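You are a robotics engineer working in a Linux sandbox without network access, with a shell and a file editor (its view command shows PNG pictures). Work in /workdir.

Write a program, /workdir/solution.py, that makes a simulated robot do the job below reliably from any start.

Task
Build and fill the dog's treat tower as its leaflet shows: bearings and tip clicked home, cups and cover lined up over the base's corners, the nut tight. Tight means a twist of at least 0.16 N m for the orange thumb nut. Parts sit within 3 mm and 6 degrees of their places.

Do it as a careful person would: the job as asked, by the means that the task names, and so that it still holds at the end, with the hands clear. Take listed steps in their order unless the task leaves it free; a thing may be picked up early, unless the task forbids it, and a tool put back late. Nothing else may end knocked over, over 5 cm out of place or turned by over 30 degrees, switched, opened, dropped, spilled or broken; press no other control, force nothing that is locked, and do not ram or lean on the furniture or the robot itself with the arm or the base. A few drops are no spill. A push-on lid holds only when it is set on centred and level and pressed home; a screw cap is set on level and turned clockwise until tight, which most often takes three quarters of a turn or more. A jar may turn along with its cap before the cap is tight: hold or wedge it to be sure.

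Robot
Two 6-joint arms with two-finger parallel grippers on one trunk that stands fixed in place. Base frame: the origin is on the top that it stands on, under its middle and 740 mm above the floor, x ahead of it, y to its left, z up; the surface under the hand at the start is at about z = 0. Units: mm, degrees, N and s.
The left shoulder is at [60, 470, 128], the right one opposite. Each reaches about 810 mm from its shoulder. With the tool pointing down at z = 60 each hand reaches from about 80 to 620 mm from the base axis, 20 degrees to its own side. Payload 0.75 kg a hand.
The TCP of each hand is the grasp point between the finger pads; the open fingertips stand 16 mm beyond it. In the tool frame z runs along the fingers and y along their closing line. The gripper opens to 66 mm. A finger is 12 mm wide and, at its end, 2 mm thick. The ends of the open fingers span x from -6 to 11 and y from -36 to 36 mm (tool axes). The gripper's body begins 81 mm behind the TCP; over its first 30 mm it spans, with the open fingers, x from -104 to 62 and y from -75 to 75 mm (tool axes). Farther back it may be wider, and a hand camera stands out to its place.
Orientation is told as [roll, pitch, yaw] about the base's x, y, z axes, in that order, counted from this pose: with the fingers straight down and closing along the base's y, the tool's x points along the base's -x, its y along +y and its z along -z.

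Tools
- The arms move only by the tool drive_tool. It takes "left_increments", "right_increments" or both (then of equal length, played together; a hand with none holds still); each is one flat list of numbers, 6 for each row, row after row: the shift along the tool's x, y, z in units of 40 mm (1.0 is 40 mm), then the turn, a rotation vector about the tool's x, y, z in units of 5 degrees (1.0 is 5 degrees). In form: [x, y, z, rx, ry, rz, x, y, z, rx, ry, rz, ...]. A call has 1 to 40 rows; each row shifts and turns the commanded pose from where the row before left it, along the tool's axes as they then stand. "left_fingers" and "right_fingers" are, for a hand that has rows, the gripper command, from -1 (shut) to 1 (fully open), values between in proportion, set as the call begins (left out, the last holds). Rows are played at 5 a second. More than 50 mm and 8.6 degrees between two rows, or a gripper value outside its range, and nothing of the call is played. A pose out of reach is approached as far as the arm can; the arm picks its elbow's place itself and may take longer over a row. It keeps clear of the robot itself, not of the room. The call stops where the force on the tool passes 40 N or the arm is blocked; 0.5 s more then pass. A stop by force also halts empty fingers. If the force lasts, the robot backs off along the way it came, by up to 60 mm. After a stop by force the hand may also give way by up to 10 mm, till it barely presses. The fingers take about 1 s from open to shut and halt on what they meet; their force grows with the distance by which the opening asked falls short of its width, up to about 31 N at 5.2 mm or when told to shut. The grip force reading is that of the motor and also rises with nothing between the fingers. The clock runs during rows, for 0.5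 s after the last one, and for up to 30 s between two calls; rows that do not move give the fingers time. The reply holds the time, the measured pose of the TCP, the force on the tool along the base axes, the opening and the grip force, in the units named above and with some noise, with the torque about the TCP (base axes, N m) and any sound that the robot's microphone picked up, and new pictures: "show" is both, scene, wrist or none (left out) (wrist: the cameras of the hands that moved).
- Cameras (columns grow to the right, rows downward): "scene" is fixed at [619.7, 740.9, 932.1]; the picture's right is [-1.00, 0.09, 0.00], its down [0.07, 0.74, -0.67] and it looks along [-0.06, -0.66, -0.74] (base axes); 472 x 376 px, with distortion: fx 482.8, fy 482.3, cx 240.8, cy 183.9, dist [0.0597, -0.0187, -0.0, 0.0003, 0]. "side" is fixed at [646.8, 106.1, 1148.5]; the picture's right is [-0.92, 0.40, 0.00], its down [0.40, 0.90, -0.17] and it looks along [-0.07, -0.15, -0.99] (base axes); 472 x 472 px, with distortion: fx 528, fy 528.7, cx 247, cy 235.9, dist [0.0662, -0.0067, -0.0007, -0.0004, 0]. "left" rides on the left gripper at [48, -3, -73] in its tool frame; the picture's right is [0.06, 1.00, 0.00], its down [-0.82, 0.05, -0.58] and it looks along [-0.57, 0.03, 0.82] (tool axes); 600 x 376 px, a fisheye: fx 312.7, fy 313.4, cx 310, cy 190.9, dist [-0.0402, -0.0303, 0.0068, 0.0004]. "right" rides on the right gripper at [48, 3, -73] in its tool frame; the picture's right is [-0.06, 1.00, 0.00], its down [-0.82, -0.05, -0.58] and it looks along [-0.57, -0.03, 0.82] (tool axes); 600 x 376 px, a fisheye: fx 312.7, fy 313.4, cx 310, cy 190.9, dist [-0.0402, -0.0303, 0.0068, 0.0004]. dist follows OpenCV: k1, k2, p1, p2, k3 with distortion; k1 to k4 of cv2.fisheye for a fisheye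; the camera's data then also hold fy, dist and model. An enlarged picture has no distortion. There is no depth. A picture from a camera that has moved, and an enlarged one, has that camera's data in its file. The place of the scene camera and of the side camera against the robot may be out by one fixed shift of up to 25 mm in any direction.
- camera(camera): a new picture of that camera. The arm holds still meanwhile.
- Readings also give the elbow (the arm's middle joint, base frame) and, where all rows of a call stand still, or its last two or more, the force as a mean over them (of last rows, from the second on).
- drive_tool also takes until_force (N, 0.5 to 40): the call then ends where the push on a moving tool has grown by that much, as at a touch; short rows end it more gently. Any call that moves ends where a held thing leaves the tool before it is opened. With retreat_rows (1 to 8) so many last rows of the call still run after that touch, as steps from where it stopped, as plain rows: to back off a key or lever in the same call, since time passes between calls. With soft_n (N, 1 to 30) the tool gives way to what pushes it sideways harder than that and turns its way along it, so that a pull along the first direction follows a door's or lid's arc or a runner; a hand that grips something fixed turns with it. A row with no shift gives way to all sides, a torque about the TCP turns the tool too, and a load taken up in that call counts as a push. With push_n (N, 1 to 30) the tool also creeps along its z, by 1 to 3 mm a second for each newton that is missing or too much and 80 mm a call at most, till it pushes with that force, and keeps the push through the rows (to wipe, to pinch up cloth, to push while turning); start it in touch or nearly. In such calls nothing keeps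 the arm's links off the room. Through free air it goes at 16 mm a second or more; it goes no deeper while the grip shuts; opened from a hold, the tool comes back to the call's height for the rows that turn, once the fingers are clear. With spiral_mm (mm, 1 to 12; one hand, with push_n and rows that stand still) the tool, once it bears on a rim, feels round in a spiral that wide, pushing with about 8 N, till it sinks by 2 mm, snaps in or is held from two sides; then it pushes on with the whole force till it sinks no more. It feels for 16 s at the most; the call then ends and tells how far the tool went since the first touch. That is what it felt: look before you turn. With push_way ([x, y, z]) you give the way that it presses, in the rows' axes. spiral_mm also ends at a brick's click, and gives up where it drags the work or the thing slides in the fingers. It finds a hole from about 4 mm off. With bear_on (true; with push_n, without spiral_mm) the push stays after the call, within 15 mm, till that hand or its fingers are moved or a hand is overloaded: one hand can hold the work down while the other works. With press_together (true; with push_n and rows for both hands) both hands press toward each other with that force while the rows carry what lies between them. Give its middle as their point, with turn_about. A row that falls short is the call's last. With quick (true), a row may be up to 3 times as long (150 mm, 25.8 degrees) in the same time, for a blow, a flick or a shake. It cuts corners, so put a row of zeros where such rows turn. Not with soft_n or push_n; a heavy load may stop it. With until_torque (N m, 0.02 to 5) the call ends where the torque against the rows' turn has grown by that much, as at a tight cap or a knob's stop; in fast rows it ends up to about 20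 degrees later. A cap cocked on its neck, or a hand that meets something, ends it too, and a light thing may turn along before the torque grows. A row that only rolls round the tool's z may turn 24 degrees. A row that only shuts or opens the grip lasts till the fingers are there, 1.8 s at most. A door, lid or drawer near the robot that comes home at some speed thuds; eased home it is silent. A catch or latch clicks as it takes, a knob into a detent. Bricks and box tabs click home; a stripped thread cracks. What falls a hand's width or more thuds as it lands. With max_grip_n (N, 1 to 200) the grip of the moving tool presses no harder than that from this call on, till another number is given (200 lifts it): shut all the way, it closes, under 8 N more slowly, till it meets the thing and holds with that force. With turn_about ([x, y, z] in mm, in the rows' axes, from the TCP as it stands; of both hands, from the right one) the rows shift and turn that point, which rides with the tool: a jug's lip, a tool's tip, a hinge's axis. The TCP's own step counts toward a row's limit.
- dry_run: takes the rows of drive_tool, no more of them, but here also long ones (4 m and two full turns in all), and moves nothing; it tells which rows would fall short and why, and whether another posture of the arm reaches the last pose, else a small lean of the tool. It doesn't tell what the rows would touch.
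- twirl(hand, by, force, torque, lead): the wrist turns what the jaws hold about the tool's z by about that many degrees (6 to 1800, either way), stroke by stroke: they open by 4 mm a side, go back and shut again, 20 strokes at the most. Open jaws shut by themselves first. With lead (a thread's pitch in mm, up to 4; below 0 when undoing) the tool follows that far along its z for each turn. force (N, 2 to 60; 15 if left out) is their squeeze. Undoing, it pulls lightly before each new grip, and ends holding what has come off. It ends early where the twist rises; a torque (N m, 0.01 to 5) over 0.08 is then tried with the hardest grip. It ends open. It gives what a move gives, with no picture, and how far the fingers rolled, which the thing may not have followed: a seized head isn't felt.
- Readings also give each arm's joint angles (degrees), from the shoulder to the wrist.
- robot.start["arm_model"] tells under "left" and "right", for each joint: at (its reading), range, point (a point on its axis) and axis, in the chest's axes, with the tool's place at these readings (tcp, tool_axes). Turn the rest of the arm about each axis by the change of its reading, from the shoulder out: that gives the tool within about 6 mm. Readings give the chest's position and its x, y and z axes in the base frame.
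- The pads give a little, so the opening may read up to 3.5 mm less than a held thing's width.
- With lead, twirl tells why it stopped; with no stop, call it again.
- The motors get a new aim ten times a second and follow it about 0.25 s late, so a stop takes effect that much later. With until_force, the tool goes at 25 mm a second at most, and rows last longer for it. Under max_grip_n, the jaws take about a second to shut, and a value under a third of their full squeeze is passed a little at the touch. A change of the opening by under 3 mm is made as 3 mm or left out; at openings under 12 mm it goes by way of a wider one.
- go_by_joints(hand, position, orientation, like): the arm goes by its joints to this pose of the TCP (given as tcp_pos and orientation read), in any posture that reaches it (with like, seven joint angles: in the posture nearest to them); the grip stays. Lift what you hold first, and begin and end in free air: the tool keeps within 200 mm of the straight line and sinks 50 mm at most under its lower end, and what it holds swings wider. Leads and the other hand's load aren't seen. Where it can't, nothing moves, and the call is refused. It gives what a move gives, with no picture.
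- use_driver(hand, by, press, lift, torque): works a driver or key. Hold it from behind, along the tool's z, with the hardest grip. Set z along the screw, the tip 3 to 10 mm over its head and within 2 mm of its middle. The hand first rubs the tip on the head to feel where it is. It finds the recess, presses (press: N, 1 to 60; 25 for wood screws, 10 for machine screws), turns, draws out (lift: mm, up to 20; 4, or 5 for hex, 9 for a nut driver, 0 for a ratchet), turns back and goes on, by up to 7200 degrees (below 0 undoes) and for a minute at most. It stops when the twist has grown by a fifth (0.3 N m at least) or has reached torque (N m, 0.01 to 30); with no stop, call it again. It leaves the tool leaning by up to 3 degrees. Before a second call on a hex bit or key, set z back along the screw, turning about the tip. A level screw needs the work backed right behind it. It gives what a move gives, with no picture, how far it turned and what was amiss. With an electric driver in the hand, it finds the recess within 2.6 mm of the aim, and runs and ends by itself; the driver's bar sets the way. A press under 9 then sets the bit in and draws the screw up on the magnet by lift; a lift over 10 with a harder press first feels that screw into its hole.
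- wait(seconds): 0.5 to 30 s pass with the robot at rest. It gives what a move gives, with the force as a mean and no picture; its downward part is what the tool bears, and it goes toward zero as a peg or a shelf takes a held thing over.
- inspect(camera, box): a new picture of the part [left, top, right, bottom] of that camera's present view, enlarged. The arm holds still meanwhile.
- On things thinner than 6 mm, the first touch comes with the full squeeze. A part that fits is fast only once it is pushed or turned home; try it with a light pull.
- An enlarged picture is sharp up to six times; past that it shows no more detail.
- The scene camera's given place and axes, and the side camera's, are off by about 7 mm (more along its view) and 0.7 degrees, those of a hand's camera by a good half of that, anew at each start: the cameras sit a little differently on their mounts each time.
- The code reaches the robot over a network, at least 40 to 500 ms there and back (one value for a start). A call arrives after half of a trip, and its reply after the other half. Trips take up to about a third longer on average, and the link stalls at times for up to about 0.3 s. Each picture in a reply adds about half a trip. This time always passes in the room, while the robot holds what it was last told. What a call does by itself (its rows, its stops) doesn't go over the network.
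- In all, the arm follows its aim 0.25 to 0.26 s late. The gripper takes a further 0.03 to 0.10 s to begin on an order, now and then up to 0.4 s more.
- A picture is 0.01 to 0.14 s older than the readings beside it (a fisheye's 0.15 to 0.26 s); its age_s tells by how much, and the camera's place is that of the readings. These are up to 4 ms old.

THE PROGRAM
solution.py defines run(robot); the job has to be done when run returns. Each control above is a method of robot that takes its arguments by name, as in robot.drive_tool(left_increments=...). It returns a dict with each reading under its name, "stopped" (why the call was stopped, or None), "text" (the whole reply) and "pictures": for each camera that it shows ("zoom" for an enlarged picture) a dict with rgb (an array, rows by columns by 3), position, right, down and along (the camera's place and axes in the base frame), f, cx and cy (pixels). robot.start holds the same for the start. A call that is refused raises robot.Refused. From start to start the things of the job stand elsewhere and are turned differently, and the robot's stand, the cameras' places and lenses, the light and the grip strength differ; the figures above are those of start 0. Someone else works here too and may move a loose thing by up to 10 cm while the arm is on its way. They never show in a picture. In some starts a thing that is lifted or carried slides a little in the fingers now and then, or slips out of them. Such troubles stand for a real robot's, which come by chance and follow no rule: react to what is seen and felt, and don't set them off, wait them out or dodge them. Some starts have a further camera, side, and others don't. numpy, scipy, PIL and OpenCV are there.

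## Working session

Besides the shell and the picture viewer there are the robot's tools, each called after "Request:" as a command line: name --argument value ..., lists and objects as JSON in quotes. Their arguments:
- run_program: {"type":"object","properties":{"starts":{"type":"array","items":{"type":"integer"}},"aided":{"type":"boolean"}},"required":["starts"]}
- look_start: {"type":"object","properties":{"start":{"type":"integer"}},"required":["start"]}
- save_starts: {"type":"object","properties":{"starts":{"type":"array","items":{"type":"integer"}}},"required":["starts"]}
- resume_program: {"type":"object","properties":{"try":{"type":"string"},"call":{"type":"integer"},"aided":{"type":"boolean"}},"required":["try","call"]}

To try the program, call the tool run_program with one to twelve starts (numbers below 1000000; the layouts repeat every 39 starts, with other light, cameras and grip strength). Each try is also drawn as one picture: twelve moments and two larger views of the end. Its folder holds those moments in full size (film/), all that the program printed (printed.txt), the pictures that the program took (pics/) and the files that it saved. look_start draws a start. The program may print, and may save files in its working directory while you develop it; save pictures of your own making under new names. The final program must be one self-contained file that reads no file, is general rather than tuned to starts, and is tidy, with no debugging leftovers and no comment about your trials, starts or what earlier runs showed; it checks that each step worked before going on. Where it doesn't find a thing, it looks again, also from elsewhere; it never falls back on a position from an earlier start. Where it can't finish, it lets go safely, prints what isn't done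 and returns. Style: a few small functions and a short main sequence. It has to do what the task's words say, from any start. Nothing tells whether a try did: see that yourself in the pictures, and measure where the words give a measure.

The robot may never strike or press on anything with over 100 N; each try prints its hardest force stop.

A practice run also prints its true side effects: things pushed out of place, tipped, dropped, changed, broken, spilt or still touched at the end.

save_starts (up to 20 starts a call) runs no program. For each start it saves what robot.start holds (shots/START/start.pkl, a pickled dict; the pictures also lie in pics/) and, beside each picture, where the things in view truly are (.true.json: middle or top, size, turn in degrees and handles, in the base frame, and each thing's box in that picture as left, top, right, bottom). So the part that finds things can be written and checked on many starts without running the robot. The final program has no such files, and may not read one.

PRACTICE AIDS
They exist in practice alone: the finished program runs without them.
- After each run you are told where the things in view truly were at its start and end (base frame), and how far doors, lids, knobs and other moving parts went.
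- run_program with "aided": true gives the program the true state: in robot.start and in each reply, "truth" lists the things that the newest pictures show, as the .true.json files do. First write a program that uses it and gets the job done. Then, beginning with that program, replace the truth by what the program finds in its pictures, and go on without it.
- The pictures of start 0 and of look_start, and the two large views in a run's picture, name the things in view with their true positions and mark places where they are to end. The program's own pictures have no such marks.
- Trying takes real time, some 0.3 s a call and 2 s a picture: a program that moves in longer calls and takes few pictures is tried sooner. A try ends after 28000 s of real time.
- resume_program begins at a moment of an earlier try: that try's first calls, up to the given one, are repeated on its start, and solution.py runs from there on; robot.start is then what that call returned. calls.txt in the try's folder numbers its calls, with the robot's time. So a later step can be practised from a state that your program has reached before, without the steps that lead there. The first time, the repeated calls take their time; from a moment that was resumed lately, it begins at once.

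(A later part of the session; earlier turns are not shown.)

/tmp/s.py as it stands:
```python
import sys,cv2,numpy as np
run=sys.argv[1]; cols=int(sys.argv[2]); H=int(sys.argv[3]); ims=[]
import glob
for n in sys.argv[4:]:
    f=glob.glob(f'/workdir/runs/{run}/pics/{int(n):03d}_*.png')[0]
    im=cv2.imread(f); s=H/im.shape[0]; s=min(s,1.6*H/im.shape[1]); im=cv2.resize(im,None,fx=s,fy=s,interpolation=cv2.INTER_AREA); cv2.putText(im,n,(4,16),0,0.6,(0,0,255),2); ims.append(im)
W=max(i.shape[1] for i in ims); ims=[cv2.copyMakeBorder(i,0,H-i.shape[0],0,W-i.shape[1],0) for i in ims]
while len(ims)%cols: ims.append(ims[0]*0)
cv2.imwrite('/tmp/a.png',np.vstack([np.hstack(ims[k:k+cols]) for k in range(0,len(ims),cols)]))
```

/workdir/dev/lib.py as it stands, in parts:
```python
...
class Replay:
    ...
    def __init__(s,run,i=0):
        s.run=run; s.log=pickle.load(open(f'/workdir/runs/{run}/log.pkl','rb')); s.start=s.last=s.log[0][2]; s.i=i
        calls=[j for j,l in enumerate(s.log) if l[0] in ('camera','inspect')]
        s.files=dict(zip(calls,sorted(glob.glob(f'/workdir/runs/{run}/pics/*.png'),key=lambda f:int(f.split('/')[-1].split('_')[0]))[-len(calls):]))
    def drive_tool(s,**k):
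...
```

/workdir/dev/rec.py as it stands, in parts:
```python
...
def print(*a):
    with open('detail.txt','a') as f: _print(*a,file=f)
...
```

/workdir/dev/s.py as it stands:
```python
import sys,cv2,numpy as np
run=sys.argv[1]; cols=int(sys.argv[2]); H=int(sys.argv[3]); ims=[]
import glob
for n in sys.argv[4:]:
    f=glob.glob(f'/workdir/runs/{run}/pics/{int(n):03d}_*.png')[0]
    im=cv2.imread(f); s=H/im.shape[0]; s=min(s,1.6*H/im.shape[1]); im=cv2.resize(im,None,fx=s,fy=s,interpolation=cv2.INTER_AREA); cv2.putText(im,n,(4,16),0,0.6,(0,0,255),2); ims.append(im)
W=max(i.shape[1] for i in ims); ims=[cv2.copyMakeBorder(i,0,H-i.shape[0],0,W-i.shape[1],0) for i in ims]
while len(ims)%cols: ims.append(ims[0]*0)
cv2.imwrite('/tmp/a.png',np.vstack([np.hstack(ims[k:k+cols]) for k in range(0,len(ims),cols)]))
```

Request:
run_program --starts '[3100,3101,3102,3103,3104,3105,3106,3107,3108,3109,3110,3111]'

```text
start 3100: the program ran to its end; ended at 1492 s after 953 calls; force stops 0; side effects: none; picture: runs/056_start3100/film.png
truly, at the start (base frame, mm): cup tier middle [601.0, -170.0, 19.0], turned 90.0 degrees; liver treat middle [625.0, 195.0, 17.0], turned 90.0 degrees; liver treat middle [570.0, 255.0, 17.0], turned 140.0 degrees; liver treat middle [515.0, 315.0, 17.0], turned -170.0 degrees; cup tier middle [455.0, -315.0, 19.0], turned 90.0 degrees; spinach treat middle [570.0, 195.0, 17.0], turned 115.0 degrees; spinach treat middle [515.0, 255.0, 17.0], turned 165.0 degrees; spinach treat middle [625.0, 315.0, 17.0], turned -145.0 degrees; cup tier middle [601.0, -315.0, 19.0], turned 90.0 degrees; oat treat middle [515.0, 195.0, 17.0], turned 140.0 degrees; oat treat middle [625.0, 255.0, 17.0], turned -170.0 degrees; oat treat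 middle [570.0, 315.0, 17.0], turned -120.0 degrees; treat tower cover middle [455.0, -170.0, 17.0], turned 90.0 degrees; skate bearing middle [430.0, 180.0, 19.0], turned 90.0 degrees; skate bearing middle [430.0, 240.0, 19.0], turned 90.0 degrees; skate bearing middle [430.0, 300.0, 19.0], turned 90.0 degrees
truly, at the end (base frame, mm): cup tier middle [493.0, -9.0, 31.0], turned 89.0 degrees; liver treat middle [528.0, -51.0, 32.0], turned 52.0 degrees; liver treat middle [530.0, 31.0, 32.0], turned 133.0 degrees; liver treat middle [457.0, -9.0, 32.0], turned -167.0 degrees; cup tier middle [493.0, -10.0, 52.0], turned 89.0 degrees; spinach treat middle [528.0, -53.0, 53.0], turned 91.0 degrees; spinach treat middle [530.0, 31.0, 53.0], turned 175.0 degrees; spinach treat middle [457.0, -9.0, 53.0], turned -175.0 degrees; cup tier middle [493.0, -10.0, 73.0], turned 90.0 degrees; oat treat middle [529.0, -52.0, 74.0], turned 132.0 degrees; oat treat middle [528.0, 33.0, 74.0], turned 171.0 degrees; oat treat middle [456.0, -10.0, 74.0], turned -133.0 degrees; treat tower cover middle [493.0, -10.0, 92.0], turned 89.0 degrees; skate bearing middle [505.0, -10.0, 39.0], turned 116.0 degrees; skate bearing middle [505.0, -10.0, 60.0], turned 108.0 degrees; skate bearing middle [505.0, -10.0, 81.0], turned 97.0 degrees
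the bearing has clicked home at 26.1 mm
the bearing has clicked home at 47.2 mm
the bearing has clicked home at 68.2 mm
the nut holds a twist of 0.36 N m
the tip has clicked home at 102.1 mm
the tower is built and filled

start 3101: the program ran to its end; ended at 1577 s after 907 calls; force stops 0; side effects: none; picture: runs/056_start3101/film.png
truly, at the start (base frame, mm): cup tier middle [601.0, -170.0, 19.0], turned 90.0 degrees; liver treat middle [625.0, 195.0, 17.0], turned 90.0 degrees; liver treat middle [570.0, 255.0, 17.0], turned 140.0 degrees; liver treat middle [515.0, 315.0, 17.0], turned -170.0 degrees; cup tier middle [455.0, -315.0, 19.0], turned 90.0 degrees; spinach treat middle [570.0, 195.0, 17.0], turned 115.0 degrees; spinach treat middle [515.0, 255.0, 17.0], turned 165.0 degrees; spinach treat middle [625.0, 315.0, 17.0], turned -145.0 degrees; cup tier middle [601.0, -315.0, 19.0], turned 90.0 degrees; oat treat middle [515.0, 195.0, 17.0], turned 140.0 degrees; oat treat middle [625.0, 255.0, 17.0], turned -170.0 degrees; oat treat middle [570.0, 315.0, 17.0], turned -120.0 degrees; treat tower cover middle [455.0, -170.0, 17.0], turned 90.0 degrees; skate bearing middle [430.0, 180.0, 19.0], turned 90.0 degrees; skate bearing middle [430.0, 240.0, 19.0], turned 90.0 degrees; skate bearing middle [430.0, 300.0, 19.0], turned 90.0 degrees
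truly, at the end (base frame, mm): cup tier middle [493.0, -9.0, 31.0], turned 89.0 degrees; liver treat middle [526.0, -47.0, 32.0], turned 52.0 degrees; liver treat middle [528.0, 31.0, 32.0], turned 133.0 degrees; liver treat middle [457.0, -8.0, 32.0], turned -170.0 degrees; cup tier middle [493.0, -9.0, 52.0], turned 89.0 degrees; spinach treat middle [528.0, -51.0, 53.0], turned 91.0 degrees; spinach treat middle [529.0, 33.0, 53.0], turned 175.0 degrees; spinach treat middle [456.0, -7.0, 53.0], turned -175.0 degrees; cup tier middle [493.0, -9.0, 73.0], turned 88.0 degrees; oat treat middle [526.0, -52.0, 74.0], turned 131.0 degrees; oat treat middle [529.0, 32.0, 74.0], turned 169.0 degrees; oat treat middle [456.0, -7.0, 74.0], turned -133.0 degrees; treat tower cover middle [493.0, -9.0, 92.0], turned 91.0 degrees; skate bearing middle [505.0, -9.0, 39.0], turned 116.0 degrees; skate bearing middle [505.0, -9.0, 60.0], turned 107.0 degrees; skate bearing middle [505.0, -9.0, 81.0], turned 98.0 degrees
the bearing has clicked home at 26.0 mm
the bearing has clicked home at 47.2 mm
the bearing has clicked home at 68.2 mm
the nut holds a twist of 0.47 N m
the tip has clicked home at 102.0 mm
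the tower is built and filled

start 3102: the program ran to its end; ended at 1504 s after 978 calls; force stops 0; side effects: none; picture: runs/056_start3102/film.png
truly, at the start (base frame, mm): cup tier middle [601.0, -170.0, 19.0], turned 90.0 degrees; liver treat middle [625.0, 195.0, 17.0], turned 90.0 degrees; liver treat middle [570.0, 255.0, 17.0], turned 140.0 degrees; liver treat middle [515.0, 315.0, 17.0], turned -170.0 degrees; cup tier middle [455.0, -315.0, 19.0], turned 90.0 degrees; spinach treat middle [570.0, 195.0, 17.0], turned 115.0 degrees; spinach treat middle [515.0, 255.0, 17.0], turned 165.0 degrees; spinach treat middle [625.0, 315.0, 17.0], turned -145.0 degrees; cup tier middle [601.0, -315.0, 19.0], turned 90.0 degrees; oat treat middle [515.0, 195.0, 17.0], turned 140.0 degrees; oat treat middle [625.0, 255.0, 17.0], turned -170.0 degrees; oat treat middle [570.0, 315.0, 17.0], turned -120.0 degrees; treat tower cover middle [455.0, -170.0, 17.0], turned 90.0 degrees; skate bearing middle [430.0, 180.0, 19.0], turned 90.0 degrees; skate bearing middle [430.0, 240.0, 19.0], turned 90.0 degrees; skate bearing middle [430.0, 300.0, 19.0], turned 90.0 degrees
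truly, at the end (base frame, mm): cup tier middle [492.0, -9.0, 31.0], turned 88.0 degrees; liver treat middle [527.0, -53.0, 32.0], turned 52.0 degrees; liver treat middle [530.0, 31.0, 32.0], turned 136.0 degrees; liver treat middle [457.0, -9.0, 32.0], turned -159.0 degrees; cup tier middle [492.0, -10.0, 52.0], turned 89.0 degrees; spinach treat middle [528.0, -49.0, 53.0], turned 100.0 degrees; spinach treat middle [526.0, 37.0, 53.0], turned -168.0 degrees; spinach treat middle [455.0, -9.0, 53.0], turned -169.0 degrees; cup tier middle [493.0, -10.0, 73.0], turned 90.0 degrees; oat treat middle [528.0, -52.0, 74.0], turned 135.0 degrees; oat treat middle [527.0, 33.0, 74.0], turned 175.0 degrees; oat treat middle [459.0, -8.0, 74.0], turned -128.0 degrees; treat tower cover middle [493.0, -10.0, 92.0], turned 89.0 degrees; skate bearing middle [504.0, -10.0, 39.0], turned 114.0 degrees; skate bearing middle [504.0, -10.0, 60.0], turned 107.0 degrees; skate bearing middle [505.0, -10.0, 81.0], turned 98.0 degrees
the bearing has clicked home at 26.0 mm
the bearing has clicked home at 47.3 mm
the bearing has clicked home at 68.3 mm
the nut holds a twist of 0.31 N m
the tip has clicked home at 102.2 mm
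the tower is built and filled

start 3103: the program ran to its end; ended at 1463 s after 957 calls; force stops 0; side effects: none; picture: runs/056_start3103/film.png
truly, at the start (base frame, mm): cup tier middle [551.0, -220.0, 19.0], turned 90.0 degrees; liver treat middle [575.0, 145.0, 17.0], turned 90.0 degrees; liver treat middle [520.0, 205.0, 17.0], turned 140.0 degrees; liver treat middle [465.0, 265.0, 17.0], turned -170.0 degrees; cup tier middle [405.0, -365.0, 19.0], turned 90.0 degrees; spinach treat middle [520.0, 145.0, 17.0], turned 115.0 degrees; spinach treat middle [465.0, 205.0, 17.0], turned 165.0 degrees; spinach treat middle [575.0, 265.0, 17.0], turned -145.0 degrees; cup tier middle [551.0, -365.0, 19.0], turned 90.0 degrees; oat treat middle [465.0, 145.0, 17.0], turned 140.0 degrees; oat treat middle [575.0, 205.0, 17.0], turned -170.0 degrees; oat treat middle [520.0, 265.0, 17.0], turned -120.0 degrees; treat tower cover middle [405.0, -220.0, 17.0], turned 90.0 degrees; skate bearing middle [380.0, 130.0, 19.0], turned 90.0 degrees; skate bearing middle [380.0, 190.0, 19.0], turned 90.0 degrees; skate bearing middle [380.0, 250.0, 19.0], turned 90.0 degrees
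truly, at the end (base frame, mm): cup tier middle [443.0, -59.0, 31.0], turned 89.0 degrees; liver treat middle [478.0, -101.0, 32.0], turned 64.0 degrees; liver treat middle [479.0, -19.0, 32.0], turned 141.0 degrees; liver treat middle [407.0, -59.0, 32.0], turned -164.0 degrees; cup tier middle [443.0, -59.0, 52.0], turned 88.0 degrees; spinach treat middle [477.0, -103.0, 53.0], turned 102.0 degrees; spinach treat middle [480.0, -18.0, 53.0], turned 178.0 degrees; spinach treat middle [407.0, -58.0, 53.0], turned -165.0 degrees; cup tier middle [443.0, -59.0, 73.0], turned 87.0 degrees; oat treat middle [477.0, -102.0, 74.0], turned 137.0 degrees; oat treat middle [479.0, -16.0, 74.0], turned 174.0 degrees; oat treat middle [406.0, -57.0, 73.0], turned -126.0 degrees; treat tower cover middle [443.0, -59.0, 92.0], turned 88.0 degrees; skate bearing middle [455.0, -59.0, 39.0], turned 124.0 degrees; skate bearing middle [455.0, -60.0, 60.0], turned 123.0 degrees; skate bearing middle [455.0, -59.0, 81.0], turned 108.0 degrees
the bearing has clicked home at 26.0 mm
the bearing has clicked home at 47.0 mm
the bearing has clicked home at 68.3 mm
the nut holds a twist of 0.50 N m
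the tip has clicked home at 102.1 mm
the tower is built and filled

start 3104: the program ran to its end; ended at 1688 s after 1005 calls; force stops 0; side effects: none; picture: runs/056_start3104/film.png
truly, at the start (base frame, mm): cup tier middle [601.0, -170.0, 19.0], turned 90.0 degrees; liver treat middle [625.0, 195.0, 17.0], turned 90.0 degrees; liver treat middle [570.0, 255.0, 17.0], turned 140.0 degrees; liver treat middle [515.0, 315.0, 17.0], turned -170.0 degrees; cup tier middle [455.0, -315.0, 19.0], turned 90.0 degrees; spinach treat middle [570.0, 195.0, 17.0], turned 115.0 degrees; spinach treat middle [515.0, 255.0, 17.0], turned 165.0 degrees; spinach treat middle [625.0, 315.0, 17.0], turned -145.0 degrees; cup tier middle [601.0, -315.0, 19.0], turned 90.0 degrees; oat treat middle [515.0, 195.0, 17.0], turned 140.0 degrees; oat treat middle [625.0, 255.0, 17.0], turned -170.0 degrees; oat treat middle [570.0, 315.0, 17.0], turned -120.0 degrees; treat tower cover middle [455.0, -170.0, 17.0], turned 90.0 degrees; skate bearing middle [430.0, 180.0, 19.0], turned 90.0 degrees; skate bearing middle [430.0, 240.0, 19.0], turned 90.0 degrees; skate bearing middle [430.0, 300.0, 19.0], turned 90.0 degrees
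truly, at the end (base frame, mm): cup tier middle [492.0, -10.0, 31.0], turned 90.0 degrees; liver treat middle [526.0, -51.0, 32.0], turned 57.0 degrees; liver treat middle [528.0, 31.0, 32.0], turned 138.0 degrees; liver treat middle [455.0, -11.0, 32.0], turned -161.0 degrees; cup tier middle [492.0, -9.0, 52.0], turned 89.0 degrees; spinach treat middle [527.0, -53.0, 53.0], turned 96.0 degrees; spinach treat middle [528.0, 31.0, 53.0], turned -180.0 degrees; spinach treat middle [455.0, -9.0, 53.0], turned -168.0 degrees; cup tier middle [492.0, -10.0, 73.0], turned 91.0 degrees; oat treat middle [528.0, -52.0, 74.0], turned 136.0 degrees; oat treat middle [527.0, 32.0, 74.0], turned 176.0 degrees; oat treat middle [456.0, -11.0, 74.0], turned -128.0 degrees; treat tower cover middle [492.0, -9.0, 92.0], turned 90.0 degrees; skate bearing middle [504.0, -10.0, 39.0], turned 124.0 degrees; skate bearing middle [504.0, -9.0, 60.0], turned 112.0 degrees; skate bearing middle [504.0, -10.0, 81.0], turned 99.0 degrees
the bearing has clicked home at 26.1 mm
the bearing has clicked home at 47.1 mm
the bearing has clicked home at 68.3 mm
the nut holds a twist of 0.36 N m
the tip has clicked home at 102.2 mm
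the tower is built and filled

start 3105: the program ran to its end; ended at 1466 s after 905 calls; force stops 0; side effects: none; picture: runs/056_start3105/film.png
truly, at the start (base frame, mm): cup tier middle [601.0, -170.0, 19.0], turned 90.0 degrees; liver treat middle [625.0, 195.0, 17.0], turned 90.0 degrees; liver treat middle [570.0, 255.0, 17.0], turned 140.0 degrees; liver treat middle [515.0, 315.0, 17.0], turned -170.0 degrees; cup tier middle [455.0, -315.0, 19.0], turned 90.0 degrees; spinach treat middle [570.0, 195.0, 17.0], turned 115.0 degrees; spinach treat middle [515.0, 255.0, 17.0], turned 165.0 degrees; spinach treat middle [625.0, 315.0, 17.0], turned -145.0 degrees; cup tier middle [601.0, -315.0, 19.0], turned 90.0 degrees; oat treat middle [515.0, 195.0, 17.0], turned 140.0 degrees; oat treat middle [625.0, 255.0, 17.0], turned -170.0 degrees; oat treat middle [570.0, 315.0, 17.0], turned -120.0 degrees; treat tower cover middle [455.0, -170.0, 17.0], turned 90.0 degrees; skate bearing middle [430.0, 180.0, 19.0], turned 90.0 degrees; skate bearing middle [430.0, 240.0, 19.0], turned 90.0 degrees; skate bearing middle [430.0, 300.0, 19.0], turned 90.0 degrees
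truly, at the end (base frame, mm): cup tier middle [493.0, -9.0, 31.0], turned 90.0 degrees; liver treat middle [528.0, -50.0, 32.0], turned 62.0 degrees; liver treat middle [528.0, 33.0, 32.0], turned 141.0 degrees; liver treat middle [457.0, -9.0, 32.0], turned -164.0 degrees; cup tier middle [493.0, -8.0, 52.0], turned 90.0 degrees; spinach treat middle [528.0, -51.0, 53.0], turned 102.0 degrees; spinach treat middle [528.0, 33.0, 53.0], turned 179.0 degrees; spinach treat middle [456.0, -8.0, 53.0], turned -166.0 degrees; cup tier middle [493.0, -9.0, 73.0], turned 89.0 degrees; oat treat middle [527.0, -53.0, 74.0], turned 137.0 degrees; oat treat middle [529.0, 33.0, 74.0], turned 176.0 degrees; oat treat middle [457.0, -8.0, 74.0], turned -129.0 degrees; treat tower cover middle [493.0, -9.0, 92.0], turned 90.0 degrees; skate bearing middle [505.0, -9.0, 39.0], turned 117.0 degrees; skate bearing middle [505.0, -8.0, 60.0], turned 110.0 degrees; skate bearing middle [505.0, -9.0, 81.0], turned 97.0 degrees
the bearing has clicked home at 26.0 mm
the bearing has clicked home at 47.2 mm
the bearing has clicked home at 68.3 mm
the nut holds a twist of 0.30 N m
the tip has clicked home at 102.4 mm
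the tower is built and filled

start 3106: the program ran to its end; ended at 1403 s after 953 calls; force stops 0; side effects: none; picture: runs/056_start3106/film.png
truly, at the start (base frame, mm): cup tier middle [601.0, -170.0, 19.0], turned 90.0 degrees; liver treat middle [625.0, 195.0, 17.0], turned 90.0 degrees; liver treat middle [570.0, 255.0, 17.0], turned 140.0 degrees; liver treat middle [515.0, 315.0, 17.0], turned -170.0 degrees; cup tier middle [455.0, -315.0, 19.0], turned 90.0 degrees; spinach treat middle [570.0, 195.0, 17.0], turned 115.0 degrees; spinach treat middle [515.0, 255.0, 17.0], turned 165.0 degrees; spinach treat middle [625.0, 315.0, 17.0], turned -145.0 degrees; cup tier middle [601.0, -315.0, 19.0], turned 90.0 degrees; oat treat middle [515.0, 195.0, 17.0], turned 140.0 degrees; oat treat middle [625.0, 255.0, 17.0], turned -170.0 degrees; oat treat middle [570.0, 315.0, 17.0], turned -120.0 degrees; treat tower cover middle [455.0, -170.0, 17.0], turned 90.0 degrees; skate bearing middle [430.0, 180.0, 19.0], turned 90.0 degrees; skate bearing middle [430.0, 240.0, 19.0], turned 90.0 degrees; skate bearing middle [430.0, 300.0, 19.0], turned 90.0 degrees
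truly, at the end (base frame, mm): cup tier middle [493.0, -9.0, 31.0], turned 88.0 degrees; liver treat middle [527.0, -51.0, 32.0], turned 57.0 degrees; liver treat middle [529.0, 31.0, 32.0], turned 137.0 degrees; liver treat middle [456.0, -8.0, 32.0], turned -165.0 degrees; cup tier middle [493.0, -9.0, 52.0], turned 88.0 degrees; spinach treat middle [527.0, -51.0, 52.0], turned 97.0 degrees; spinach treat middle [529.0, 31.0, 53.0], turned 178.0 degrees; spinach treat middle [457.0, -7.0, 53.0], turned -169.0 degrees; cup tier middle [493.0, -9.0, 73.0], turned 89.0 degrees; oat treat middle [529.0, -53.0, 73.0], turned 135.0 degrees; oat treat middle [529.0, 32.0, 74.0], turned 176.0 degrees; oat treat middle [457.0, -9.0, 74.0], turned -129.0 degrees; treat tower cover middle [493.0, -10.0, 92.0], turned 91.0 degrees; skate bearing middle [505.0, -10.0, 39.0], turned 124.0 degrees; skate bearing middle [505.0, -10.0, 60.0], turned 110.0 degrees; skate bearing middle [505.0, -10.0, 81.0], turned 98.0 degrees
the bearing has clicked home at 26.0 mm
the bearing has clicked home at 47.2 mm
the bearing has clicked home at 68.3 mm
the nut holds a twist of 0.28 N m
the tip has clicked home at 102.2 mm
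the tower is built and filled

start 3107: the program ran to its end; ended at 1437 s after 920 calls; force stops 0; side effects: none; picture: runs/056_start3107/film.png
truly, at the start (base frame, mm): cup tier middle [601.0, -170.0, 19.0], turned 90.0 degrees; liver treat middle [625.0, 195.0, 17.0], turned 90.0 degrees; liver treat middle [570.0, 255.0, 17.0], turned 140.0 degrees; liver treat middle [515.0, 315.0, 17.0], turned -170.0 degrees; cup tier middle [455.0, -315.0, 19.0], turned 90.0 degrees; spinach treat middle [570.0, 195.0, 17.0], turned 115.0 degrees; spinach treat middle [515.0, 255.0, 17.0], turned 165.0 degrees; spinach treat middle [625.0, 315.0, 17.0], turned -145.0 degrees; cup tier middle [601.0, -315.0, 19.0], turned 90.0 degrees; oat treat middle [515.0, 195.0, 17.0], turned 140.0 degrees; oat treat middle [625.0, 255.0, 17.0], turned -170.0 degrees; oat treat middle [570.0, 315.0, 17.0], turned -120.0 degrees; treat tower cover middle [455.0, -170.0, 17.0], turned 90.0 degrees; skate bearing middle [430.0, 180.0, 19.0], turned 90.0 degrees; skate bearing middle [430.0, 240.0, 19.0], turned 90.0 degrees; skate bearing middle [430.0, 300.0, 19.0], turned 90.0 degrees
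truly, at the end (base frame, mm): cup tier middle [492.0, -10.0, 31.0], turned 88.0 degrees; liver treat middle [528.0, -55.0, 32.0], turned 53.0 degrees; liver treat middle [529.0, 30.0, 32.0], turned 132.0 degrees; liver treat middle [457.0, -9.0, 32.0], turned -166.0 degrees; cup tier middle [492.0, -9.0, 52.0], turned 88.0 degrees; spinach treat middle [527.0, -53.0, 53.0], turned 90.0 degrees; spinach treat middle [529.0, 31.0, 53.0], turned 174.0 degrees; spinach treat middle [456.0, -8.0, 53.0], turned -175.0 degrees; cup tier middle [492.0, -10.0, 73.0], turned 90.0 degrees; oat treat middle [528.0, -53.0, 74.0], turned 133.0 degrees; oat treat middle [528.0, 32.0, 74.0], turned 169.0 degrees; oat treat middle [456.0, -10.0, 74.0], turned -134.0 degrees; treat tower cover middle [492.0, -10.0, 92.0], turned 89.0 degrees; skate bearing middle [504.0, -10.0, 39.0], turned 127.0 degrees; skate bearing middle [504.0, -10.0, 60.0], turned 108.0 degrees; skate bearing middle [504.0, -10.0, 81.0], turned 95.0 degrees
the bearing has clicked home at 26.0 mm
the bearing has clicked home at 47.2 mm
the bearing has clicked home at 68.3 mm
the nut holds a twist of 0.29 N m
the tip has clicked home at 102.3 mm
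the tower is built and filled

start 3108: the program ran to its end; ended at 1405 s after 926 calls; force stops 0; side effects: none; picture: runs/056_start3108/film.png
truly, at the start (base frame, mm): cup tier middle [601.0, -170.0, 19.0], turned 90.0 degrees; liver treat middle [625.0, 195.0, 17.0], turned 90.0 degrees; liver treat middle [570.0, 255.0, 17.0], turned 140.0 degrees; liver treat middle [515.0, 315.0, 17.0], turned -170.0 degrees; cup tier middle [455.0, -315.0, 19.0], turned 90.0 degrees; spinach treat middle [570.0, 195.0, 17.0], turned 115.0 degrees; spinach treat middle [515.0, 255.0, 17.0], turned 165.0 degrees; spinach treat middle [625.0, 315.0, 17.0], turned -145.0 degrees; cup tier middle [601.0, -315.0, 19.0], turned 90.0 degrees; oat treat middle [515.0, 195.0, 17.0], turned 140.0 degrees; oat treat middle [625.0, 255.0, 17.0], turned -170.0 degrees; oat treat middle [570.0, 315.0, 17.0], turned -120.0 degrees; treat tower cover middle [455.0, -170.0, 17.0], turned 90.0 degrees; skate bearing middle [430.0, 180.0, 19.0], turned 90.0 degrees; skate bearing middle [430.0, 240.0, 19.0], turned 90.0 degrees; skate bearing middle [430.0, 300.0, 19.0], turned 90.0 degrees
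truly, at the end (base frame, mm): cup tier middle [493.0, -9.0, 31.0], turned 90.0 degrees; liver treat middle [528.0, -49.0, 32.0], turned 101.0 degrees; liver treat middle [528.0, 32.0, 32.0], turned 138.0 degrees; liver treat middle [458.0, -9.0, 32.0], turned -167.0 degrees; cup tier middle [493.0, -9.0, 52.0], turned 90.0 degrees; spinach treat middle [530.0, -52.0, 53.0], turned 101.0 degrees; spinach treat middle [527.0, 32.0, 53.0], turned 179.0 degrees; spinach treat middle [456.0, -9.0, 53.0], turned -174.0 degrees; cup tier middle [493.0, -9.0, 73.0], turned 91.0 degrees; oat treat middle [530.0, -51.0, 74.0], turned 136.0 degrees; oat treat middle [526.0, 31.0, 74.0], turned 176.0 degrees; oat treat middle [456.0, -9.0, 74.0], turned -130.0 degrees; treat tower cover middle [493.0, -9.0, 92.0], turned 92.0 degrees; skate bearing middle [505.0, -9.0, 39.0], turned 115.0 degrees; skate bearing middle [505.0, -9.0, 60.0], turned 107.0 degrees; skate bearing middle [505.0, -9.0, 81.0], turned 98.0 degrees
the bearing has clicked home at 26.0 mm
the bearing has clicked home at 47.3 mm
the bearing has clicked home at 68.4 mm
the nut holds a twist of 0.39 N m
the tip has clicked home at 102.1 mm
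the tower is built and filled

start 3109: the program ran to its end; ended at 1546 s after 986 calls; force stops 0; side effects: none; picture: runs/056_start3109/film.png
truly, at the start (base frame, mm): cup tier middle [601.0, -170.0, 19.0], turned 90.0 degrees; liver treat middle [625.0, 195.0, 17.0], turned 90.0 degrees; liver treat middle [570.0, 255.0, 17.0], turned 140.0 degrees; liver treat middle [515.0, 315.0, 17.0], turned -170.0 degrees; cup tier middle [455.0, -315.0, 19.0], turned 90.0 degrees; spinach treat middle [570.0, 195.0, 17.0], turned 115.0 degrees; spinach treat middle [515.0, 255.0, 17.0], turned 165.0 degrees; spinach treat middle [625.0, 315.0, 17.0], turned -145.0 degrees; cup tier middle [601.0, -315.0, 19.0], turned 90.0 degrees; oat treat middle [515.0, 195.0, 17.0], turned 140.0 degrees; oat treat middle [625.0, 255.0, 17.0], turned -170.0 degrees; oat treat middle [570.0, 315.0, 17.0], turned -120.0 degrees; treat tower cover middle [455.0, -170.0, 17.0], turned 90.0 degrees; skate bearing middle [430.0, 180.0, 19.0], turned 90.0 degrees; skate bearing middle [430.0, 240.0, 19.0], turned 90.0 degrees; skate bearing middle [430.0, 300.0, 19.0], turned 90.0 degrees
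truly, at the end (base frame, mm): cup tier middle [493.0, -9.0, 31.0], turned 90.0 degrees; liver treat middle [528.0, -46.0, 32.0], turned 56.0 degrees; liver treat middle [529.0, 33.0, 32.0], turned 138.0 degrees; liver treat middle [457.0, -9.0, 32.0], turned -165.0 degrees; cup tier middle [493.0, -9.0, 52.0], turned 91.0 degrees; spinach treat middle [530.0, -50.0, 53.0], turned 98.0 degrees; spinach treat middle [526.0, 32.0, 53.0], turned -179.0 degrees; spinach treat middle [456.0, -8.0, 53.0], turned -169.0 degrees; cup tier middle [493.0, -9.0, 73.0], turned 90.0 degrees; oat treat middle [528.0, -51.0, 74.0], turned 136.0 degrees; oat treat middle [527.0, 32.0, 74.0], turned 175.0 degrees; oat treat middle [456.0, -9.0, 74.0], turned -129.0 degrees; treat tower cover middle [511.0, 2.0, 92.0], turned -28.0 degrees; skate bearing middle [505.0, -9.0, 39.0], turned 118.0 degrees; skate bearing middle [505.0, -9.0, 60.0], turned 113.0 degrees; skate bearing middle [505.0, -9.0, 81.0], turned 97.0 degrees
the bearing has clicked home at 26.0 mm
the bearing has clicked home at 47.2 mm
the bearing has clicked home at 68.2 mm
the nut holds a twist of 0.39 N m
the tip has clicked home at 102.2 mm
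the tower is built and filled

start 3110: the program ran to its end; ended at 1457 s after 944 calls; force stops 0; side effects: none; picture: runs/056_start3110/film.png
truly, at the start (base frame, mm): cup tier middle [601.0, -170.0, 19.0], turned 90.0 degrees; liver treat middle [625.0, 195.0, 17.0], turned 90.0 degrees; liver treat middle [570.0, 255.0, 17.0], turned 140.0 degrees; liver treat middle [515.0, 315.0, 17.0], turned -170.0 degrees; cup tier middle [455.0, -315.0, 19.0], turned 90.0 degrees; spinach treat middle [570.0, 195.0, 17.0], turned 115.0 degrees; spinach treat middle [515.0, 255.0, 17.0], turned 165.0 degrees; spinach treat middle [625.0, 315.0, 17.0], turned -145.0 degrees; cup tier middle [601.0, -315.0, 19.0], turned 90.0 degrees; oat treat middle [515.0, 195.0, 17.0], turned 140.0 degrees; oat treat middle [625.0, 255.0, 17.0], turned -170.0 degrees; oat treat middle [570.0, 315.0, 17.0], turned -120.0 degrees; treat tower cover middle [455.0, -170.0, 17.0], turned 90.0 degrees; skate bearing middle [430.0, 180.0, 19.0], turned 90.0 degrees; skate bearing middle [430.0, 240.0, 19.0], turned 90.0 degrees; skate bearing middle [430.0, 300.0, 19.0], turned 90.0 degrees
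truly, at the end (base frame, mm): cup tier middle [493.0, -8.0, 31.0], turned 90.0 degrees; liver treat middle [527.0, -49.0, 32.0], turned 66.0 degrees; liver treat middle [528.0, 32.0, 32.0], turned 146.0 degrees; liver treat middle [457.0, -8.0, 32.0], turned -167.0 degrees; cup tier middle [493.0, -9.0, 52.0], turned 91.0 degrees; spinach treat middle [531.0, -49.0, 53.0], turned 106.0 degrees; spinach treat middle [526.0, 34.0, 53.0], turned -159.0 degrees; spinach treat middle [456.0, -8.0, 53.0], turned -141.0 degrees; cup tier middle [493.0, -8.0, 73.0], turned 90.0 degrees; oat treat middle [528.0, -49.0, 74.0], turned 142.0 degrees; oat treat middle [530.0, 33.0, 74.0], turned -179.0 degrees; oat treat middle [458.0, -8.0, 74.0], turned -126.0 degrees; treat tower cover middle [493.0, -8.0, 92.0], turned 90.0 degrees; skate bearing middle [505.0, -9.0, 39.0], turned 113.0 degrees; skate bearing middle [505.0, -8.0, 60.0], turned 110.0 degrees; skate bearing middle [505.0, -8.0, 81.0], turned 94.0 degrees
the bearing has clicked home at 26.1 mm
the bearing has clicked home at 47.2 mm
the bearing has clicked home at 68.2 mm
the nut holds a twist of 0.27 N m
the tip has clicked home at 102.1 mm
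the tower is built and filled

start 3111: the program ran to its end; ended at 2056 s after 1278 calls; force stops 0; side effects: none; picture: runs/056_start3111/film.png
truly, at the start (base frame, mm): cup tier middle [601.0, -170.0, 19.0], turned 90.0 degrees; liver treat middle [625.0, 195.0, 17.0], turned 90.0 degrees; liver treat middle [570.0, 255.0, 17.0], turned 140.0 degrees; liver treat middle [515.0, 315.0, 17.0], turned -170.0 degrees; cup tier middle [455.0, -315.0, 19.0], turned 90.0 degrees; spinach treat middle [570.0, 195.0, 17.0], turned 115.0 degrees; spinach treat middle [515.0, 255.0, 17.0], turned 165.0 degrees; spinach treat middle [625.0, 315.0, 17.0], turned -145.0 degrees; cup tier middle [601.0, -315.0, 19.0], turned 90.0 degrees; oat treat middle [515.0, 195.0, 17.0], turned 140.0 degrees; oat treat middle [625.0, 255.0, 17.0], turned -170.0 degrees; oat treat middle [570.0, 315.0, 17.0], turned -120.0 degrees; treat tower cover middle [455.0, -170.0, 17.0], turned 90.0 degrees; skate bearing middle [430.0, 180.0, 19.0], turned 90.0 degrees; skate bearing middle [430.0, 240.0, 19.0], turned 90.0 degrees; skate bearing middle [430.0, 300.0, 19.0], turned 90.0 degrees
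truly, at the end (base frame, mm): cup tier middle [493.0, -9.0, 31.0], turned 88.0 degrees; liver treat middle [528.0, -52.0, 32.0], turned 58.0 degrees; liver treat middle [529.0, 30.0, 32.0], turned 141.0 degrees; liver treat middle [456.0, -9.0, 32.0], turned -167.0 degrees; cup tier middle [492.0, -10.0, 52.0], turned 89.0 degrees; spinach treat middle [527.0, -55.0, 53.0], turned 100.0 degrees; spinach treat middle [528.0, 32.0, 52.0], turned 180.0 degrees; spinach treat middle [455.0, -10.0, 53.0], turned -168.0 degrees; cup tier middle [493.0, -10.0, 73.0], turned 89.0 degrees; oat treat middle [527.0, -53.0, 74.0], turned 142.0 degrees; oat treat middle [528.0, 30.0, 73.0], turned 180.0 degrees; oat treat middle [458.0, -10.0, 74.0], turned -129.0 degrees; treat tower cover middle [510.0, 1.0, 92.0], turned -29.0 degrees; skate bearing middle [505.0, -10.0, 39.0], turned 116.0 degrees; skate bearing middle [504.0, -10.0, 60.0], turned 111.0 degrees; skate bearing middle [505.0, -10.0, 81.0], turned 93.0 degrees
the bearing has clicked home at 25.8 mm
the bearing has clicked home at 47.1 mm
the bearing has clicked home at 68.3 mm
stopped: the cups don't stay lined up under the nut. Not done: nut, tip
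```

```bash
cd /workdir; for r in 3109 3111; do echo $r; python3 - <<E
import re,glob
L=[l.split() for l in open('runs/056_start$r/calls.txt')]
n=0;out=[]
for l in L:
    if l[-1] in('inspect','camera'): n+=1; out.append((int(l[0]),n))
print(len(L),n,len(glob.glob('runs/056_start$r/pics/*.png')))
g=[];last=-9
for c,k in out:
    if c>last+1: g.append([c,k,0])
    g[-1][2]+=1; last=c
print(' '.join('%d:p%d/%d'%tuple(x) for x in g if x[0]>540))
E
done; ls runs/056_start3111/pics | sed -n '1,8p'
```

```text
3109
986 286 290
545:p188/1 553:p189/4 561:p193/4 570:p197/4 581:p201/4 588:p205/1 596:p206/4 604:p210/4 615:p214/4 641:p218/4 667:p222/4 693:p226/4 719:p230/4 745:p234/4 771:p238/4 797:p242/4 841:p246/4 857:p250/4 878:p254/4 897:p258/4 905:p262/4 936:p266/4 943:p270/1 951:p271/4 959:p275/4 973:p279/4 979:p283/4
3111
1278 341 345
541:p185/1 549:p186/4 557:p190/2 563:p192/4 570:p196/1 578:p197/4 586:p201/4 595:p205/4 606:p209/4 622:p213/4 638:p217/4 645:p221/1 653:p222/4 661:p226/4 672:p230/4 698:p234/4 724:p238/4 750:p242/4 776:p246/4 802:p250/4 828:p254/4 854:p258/4 898:p262/4 914:p266/4 935:p270/4 956:p274/4 977:p278/4 994:p282/4 1012:p286/4 1029:p290/4 1046:p294/4 1062:p298/4 1070:p302/4 1101:p306/4 1122:p310/4 1139:p314/4 1147:p318/4 1196:p322/4 1217:p326/4 1238:p330/4 1255:p334/4 1271:p338/4
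000_left.json
000_left.png
000_right.json
000_right.png
000_scene.json
000_scene.png
000_side.json
000_side.png
```

View /workdir/runs/056_start3111/film.png

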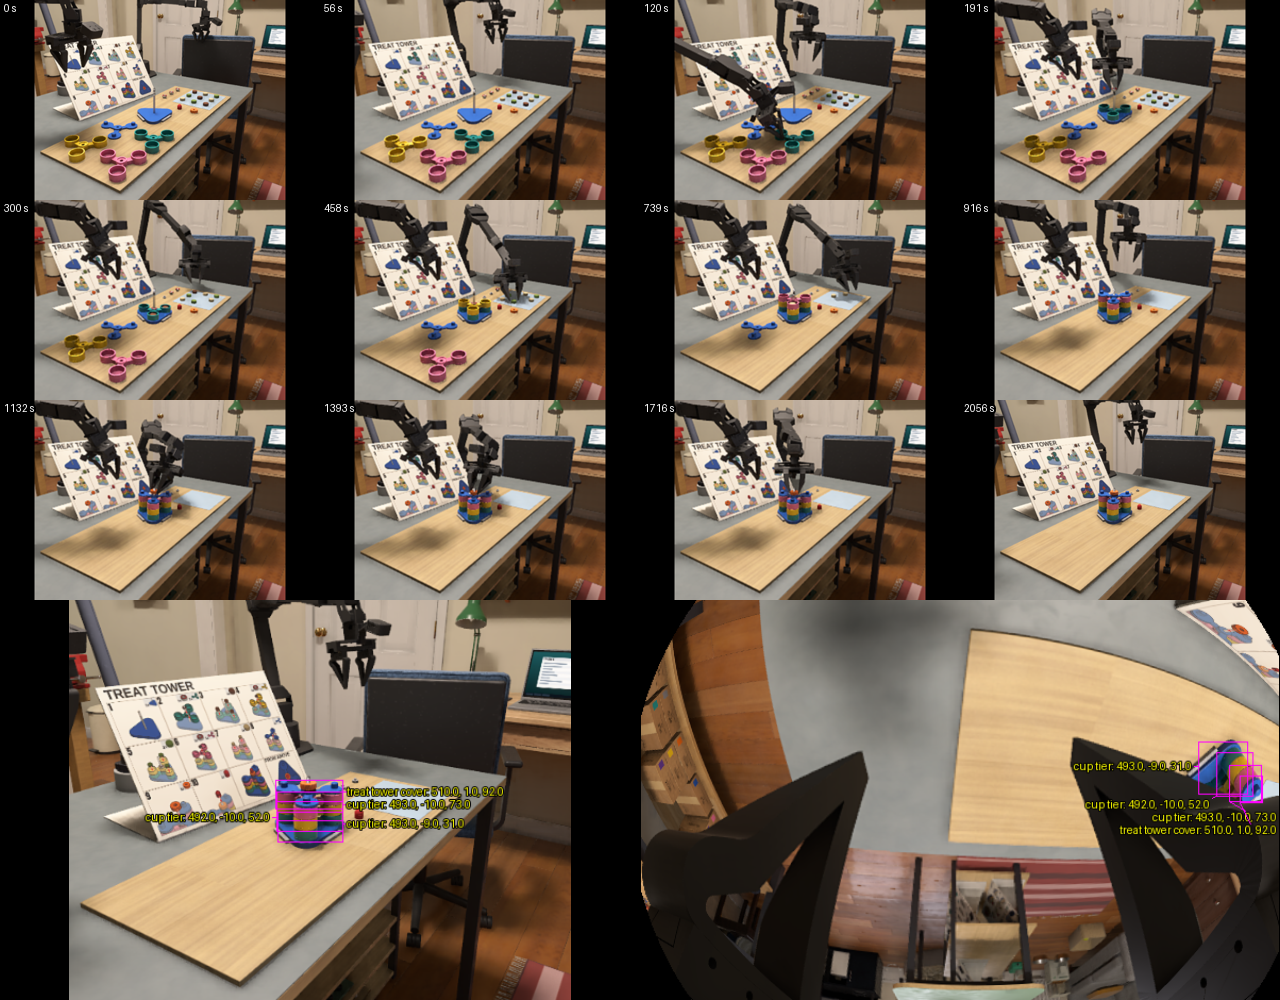

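```bash
cd /workdir; python3 dev/s.py 056_start3111 7 190 206 210 214 227 231 235 239 243 247 251 255 259 263 267 271 275 279 283 287 291 295 299 303 307 311 315 319 323 327 331 335 339; cp /tmp/a.png /tmp/b.png; python3 dev/s.py 056_start3109 7 190 202 215 219 223 227 231 235 239 243 247 251 255 259 263 267 280
```

```text
Traceback (most recent call last):
  File "/workdir/dev/s.py", line 5, in <module>
    f=glob.glob(f'/workdir/runs/{run}/pics/{int(n):03d}_*.png')[0]
      ~~~~~~~~~~~~~~~~~~~~~~~~~~~~~~~~~~~~~~~~~~~~~~~~~~~~~~~~~^^^
IndexError: list index out of range
Traceback (most recent call last):
  File "/workdir/dev/s.py", line 5, in <module>
    f=glob.glob(f'/workdir/runs/{run}/pics/{int(n):03d}_*.png')[0]
      ~~~~~~~~~~~~~~~~~~~~~~~~~~~~~~~~~~~~~~~~~~~~~~~~~~~~~~~~~^^^
IndexError: list index out of range
```

View /tmp/b.png

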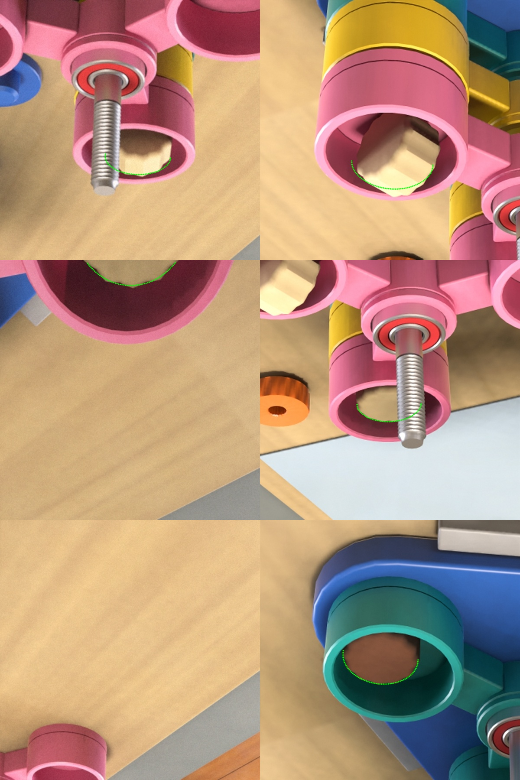

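View /tmp/a.png

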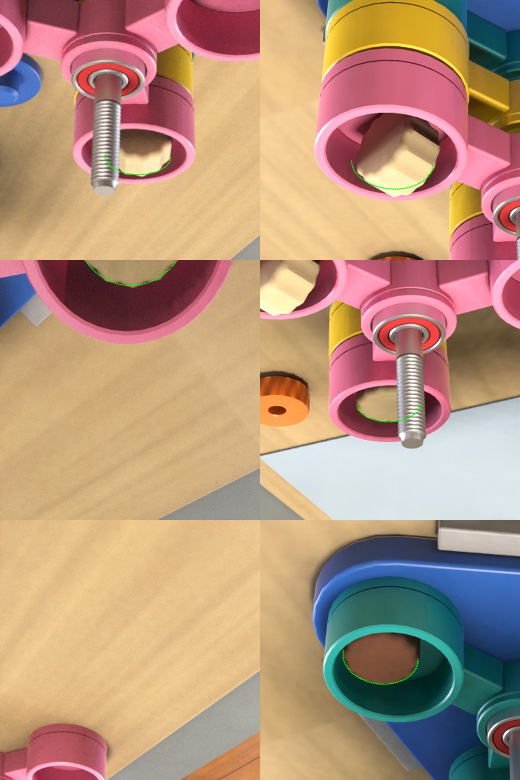

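```bash
cd /workdir; ls runs/056_start3111/pics/*.png | tail -3; python3 dev/s.py 056_start3111 7 190 596 607 623 673 699 725 751 777 803 829 855 899 915 936 957 978 995 1013 1030 1047 1063 1071 1102 1123 1140 1148 1197 1218 1239 1256 1272 && cp /tmp/a.png /tmp/b.png; python3 dev/s.py 056_start3109 7 190 582 616 642 668 694 720 746 772 798 842 858 879 898 906 937 974
```

```text
runs/056_start3111/pics/997_zoom.png
runs/056_start3111/pics/998_zoom.png
runs/056_start3111/pics/999_zoom.pngTraceback (most recent call last):
  File "/workdir/dev/s.py", line 5, in <module>
    f=glob.glob(f'/workdir/runs/{run}/pics/{int(n):03d}_*.png')[0]
      ~~~~~~~~~~~~~~~~~~~~~~~~~~~~~~~~~~~~~~~~~~~~~~~~~~~~~~~~~^^^
IndexError: list index out of range
Traceback (most recent call last):
  File "/workdir/dev/s.py", line 5, in <module>
    f=glob.glob(f'/workdir/runs/{run}/pics/{int(n):03d}_*.png')[0]
      ~~~~~~~~~~~~~~~~~~~~~~~~~~~~~~~~~~~~~~~~~~~~~~~~~~~~~~~~~^^^
IndexError: list index out of range
```

```bash
cd /workdir; cat > dev/s2.py <<'E'
import sys,cv2,numpy as np,glob
# s2.py RUN cols H k... : the k-th pictures that the program took
run=sys.argv[1]; cols=int(sys.argv[2]); H=int(sys.argv[3]); ims=[]
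F=sorted(glob.glob(f'/workdir/runs/{run}/pics/*.png'),key=lambda f:int(f.split('/')[-1].split('_')[0]))[3:]
for n in sys.argv[4:]:
    im=cv2.imread(F[int(n)]); s=H/im.shape[0]; s=min(s,1.2*H/im.shape[1]); im=cv2.resize(im,None,fx=s,fy=s,interpolation=cv2.INTER_AREA); cv2.putText(im,n,(4,16),0,0.6,(0,0,255),2); ims.append(im)
W=max(i.shape[1] for i in ims); ims=[cv2.copyMakeBorder(i,0,H-i.shape[0],0,W-i.shape[1],0) for i in ims]
while len(ims)%cols: ims.append(ims[0]*0)
cv2.imwrite('/tmp/a.png',np.vstack([np.hstack(ims[k:k+cols]) for k in range(0,len(ims),cols)]))
E
python3 dev/s2.py 056_start3111 7 170 206 210 214 $(seq 231 4 339) && cp /tmp/a.png /tmp/b.png; python3 dev/s2.py 056_start3109 7 170 202 $(seq 215 4 267) && echo ok
```

```text
ok
```

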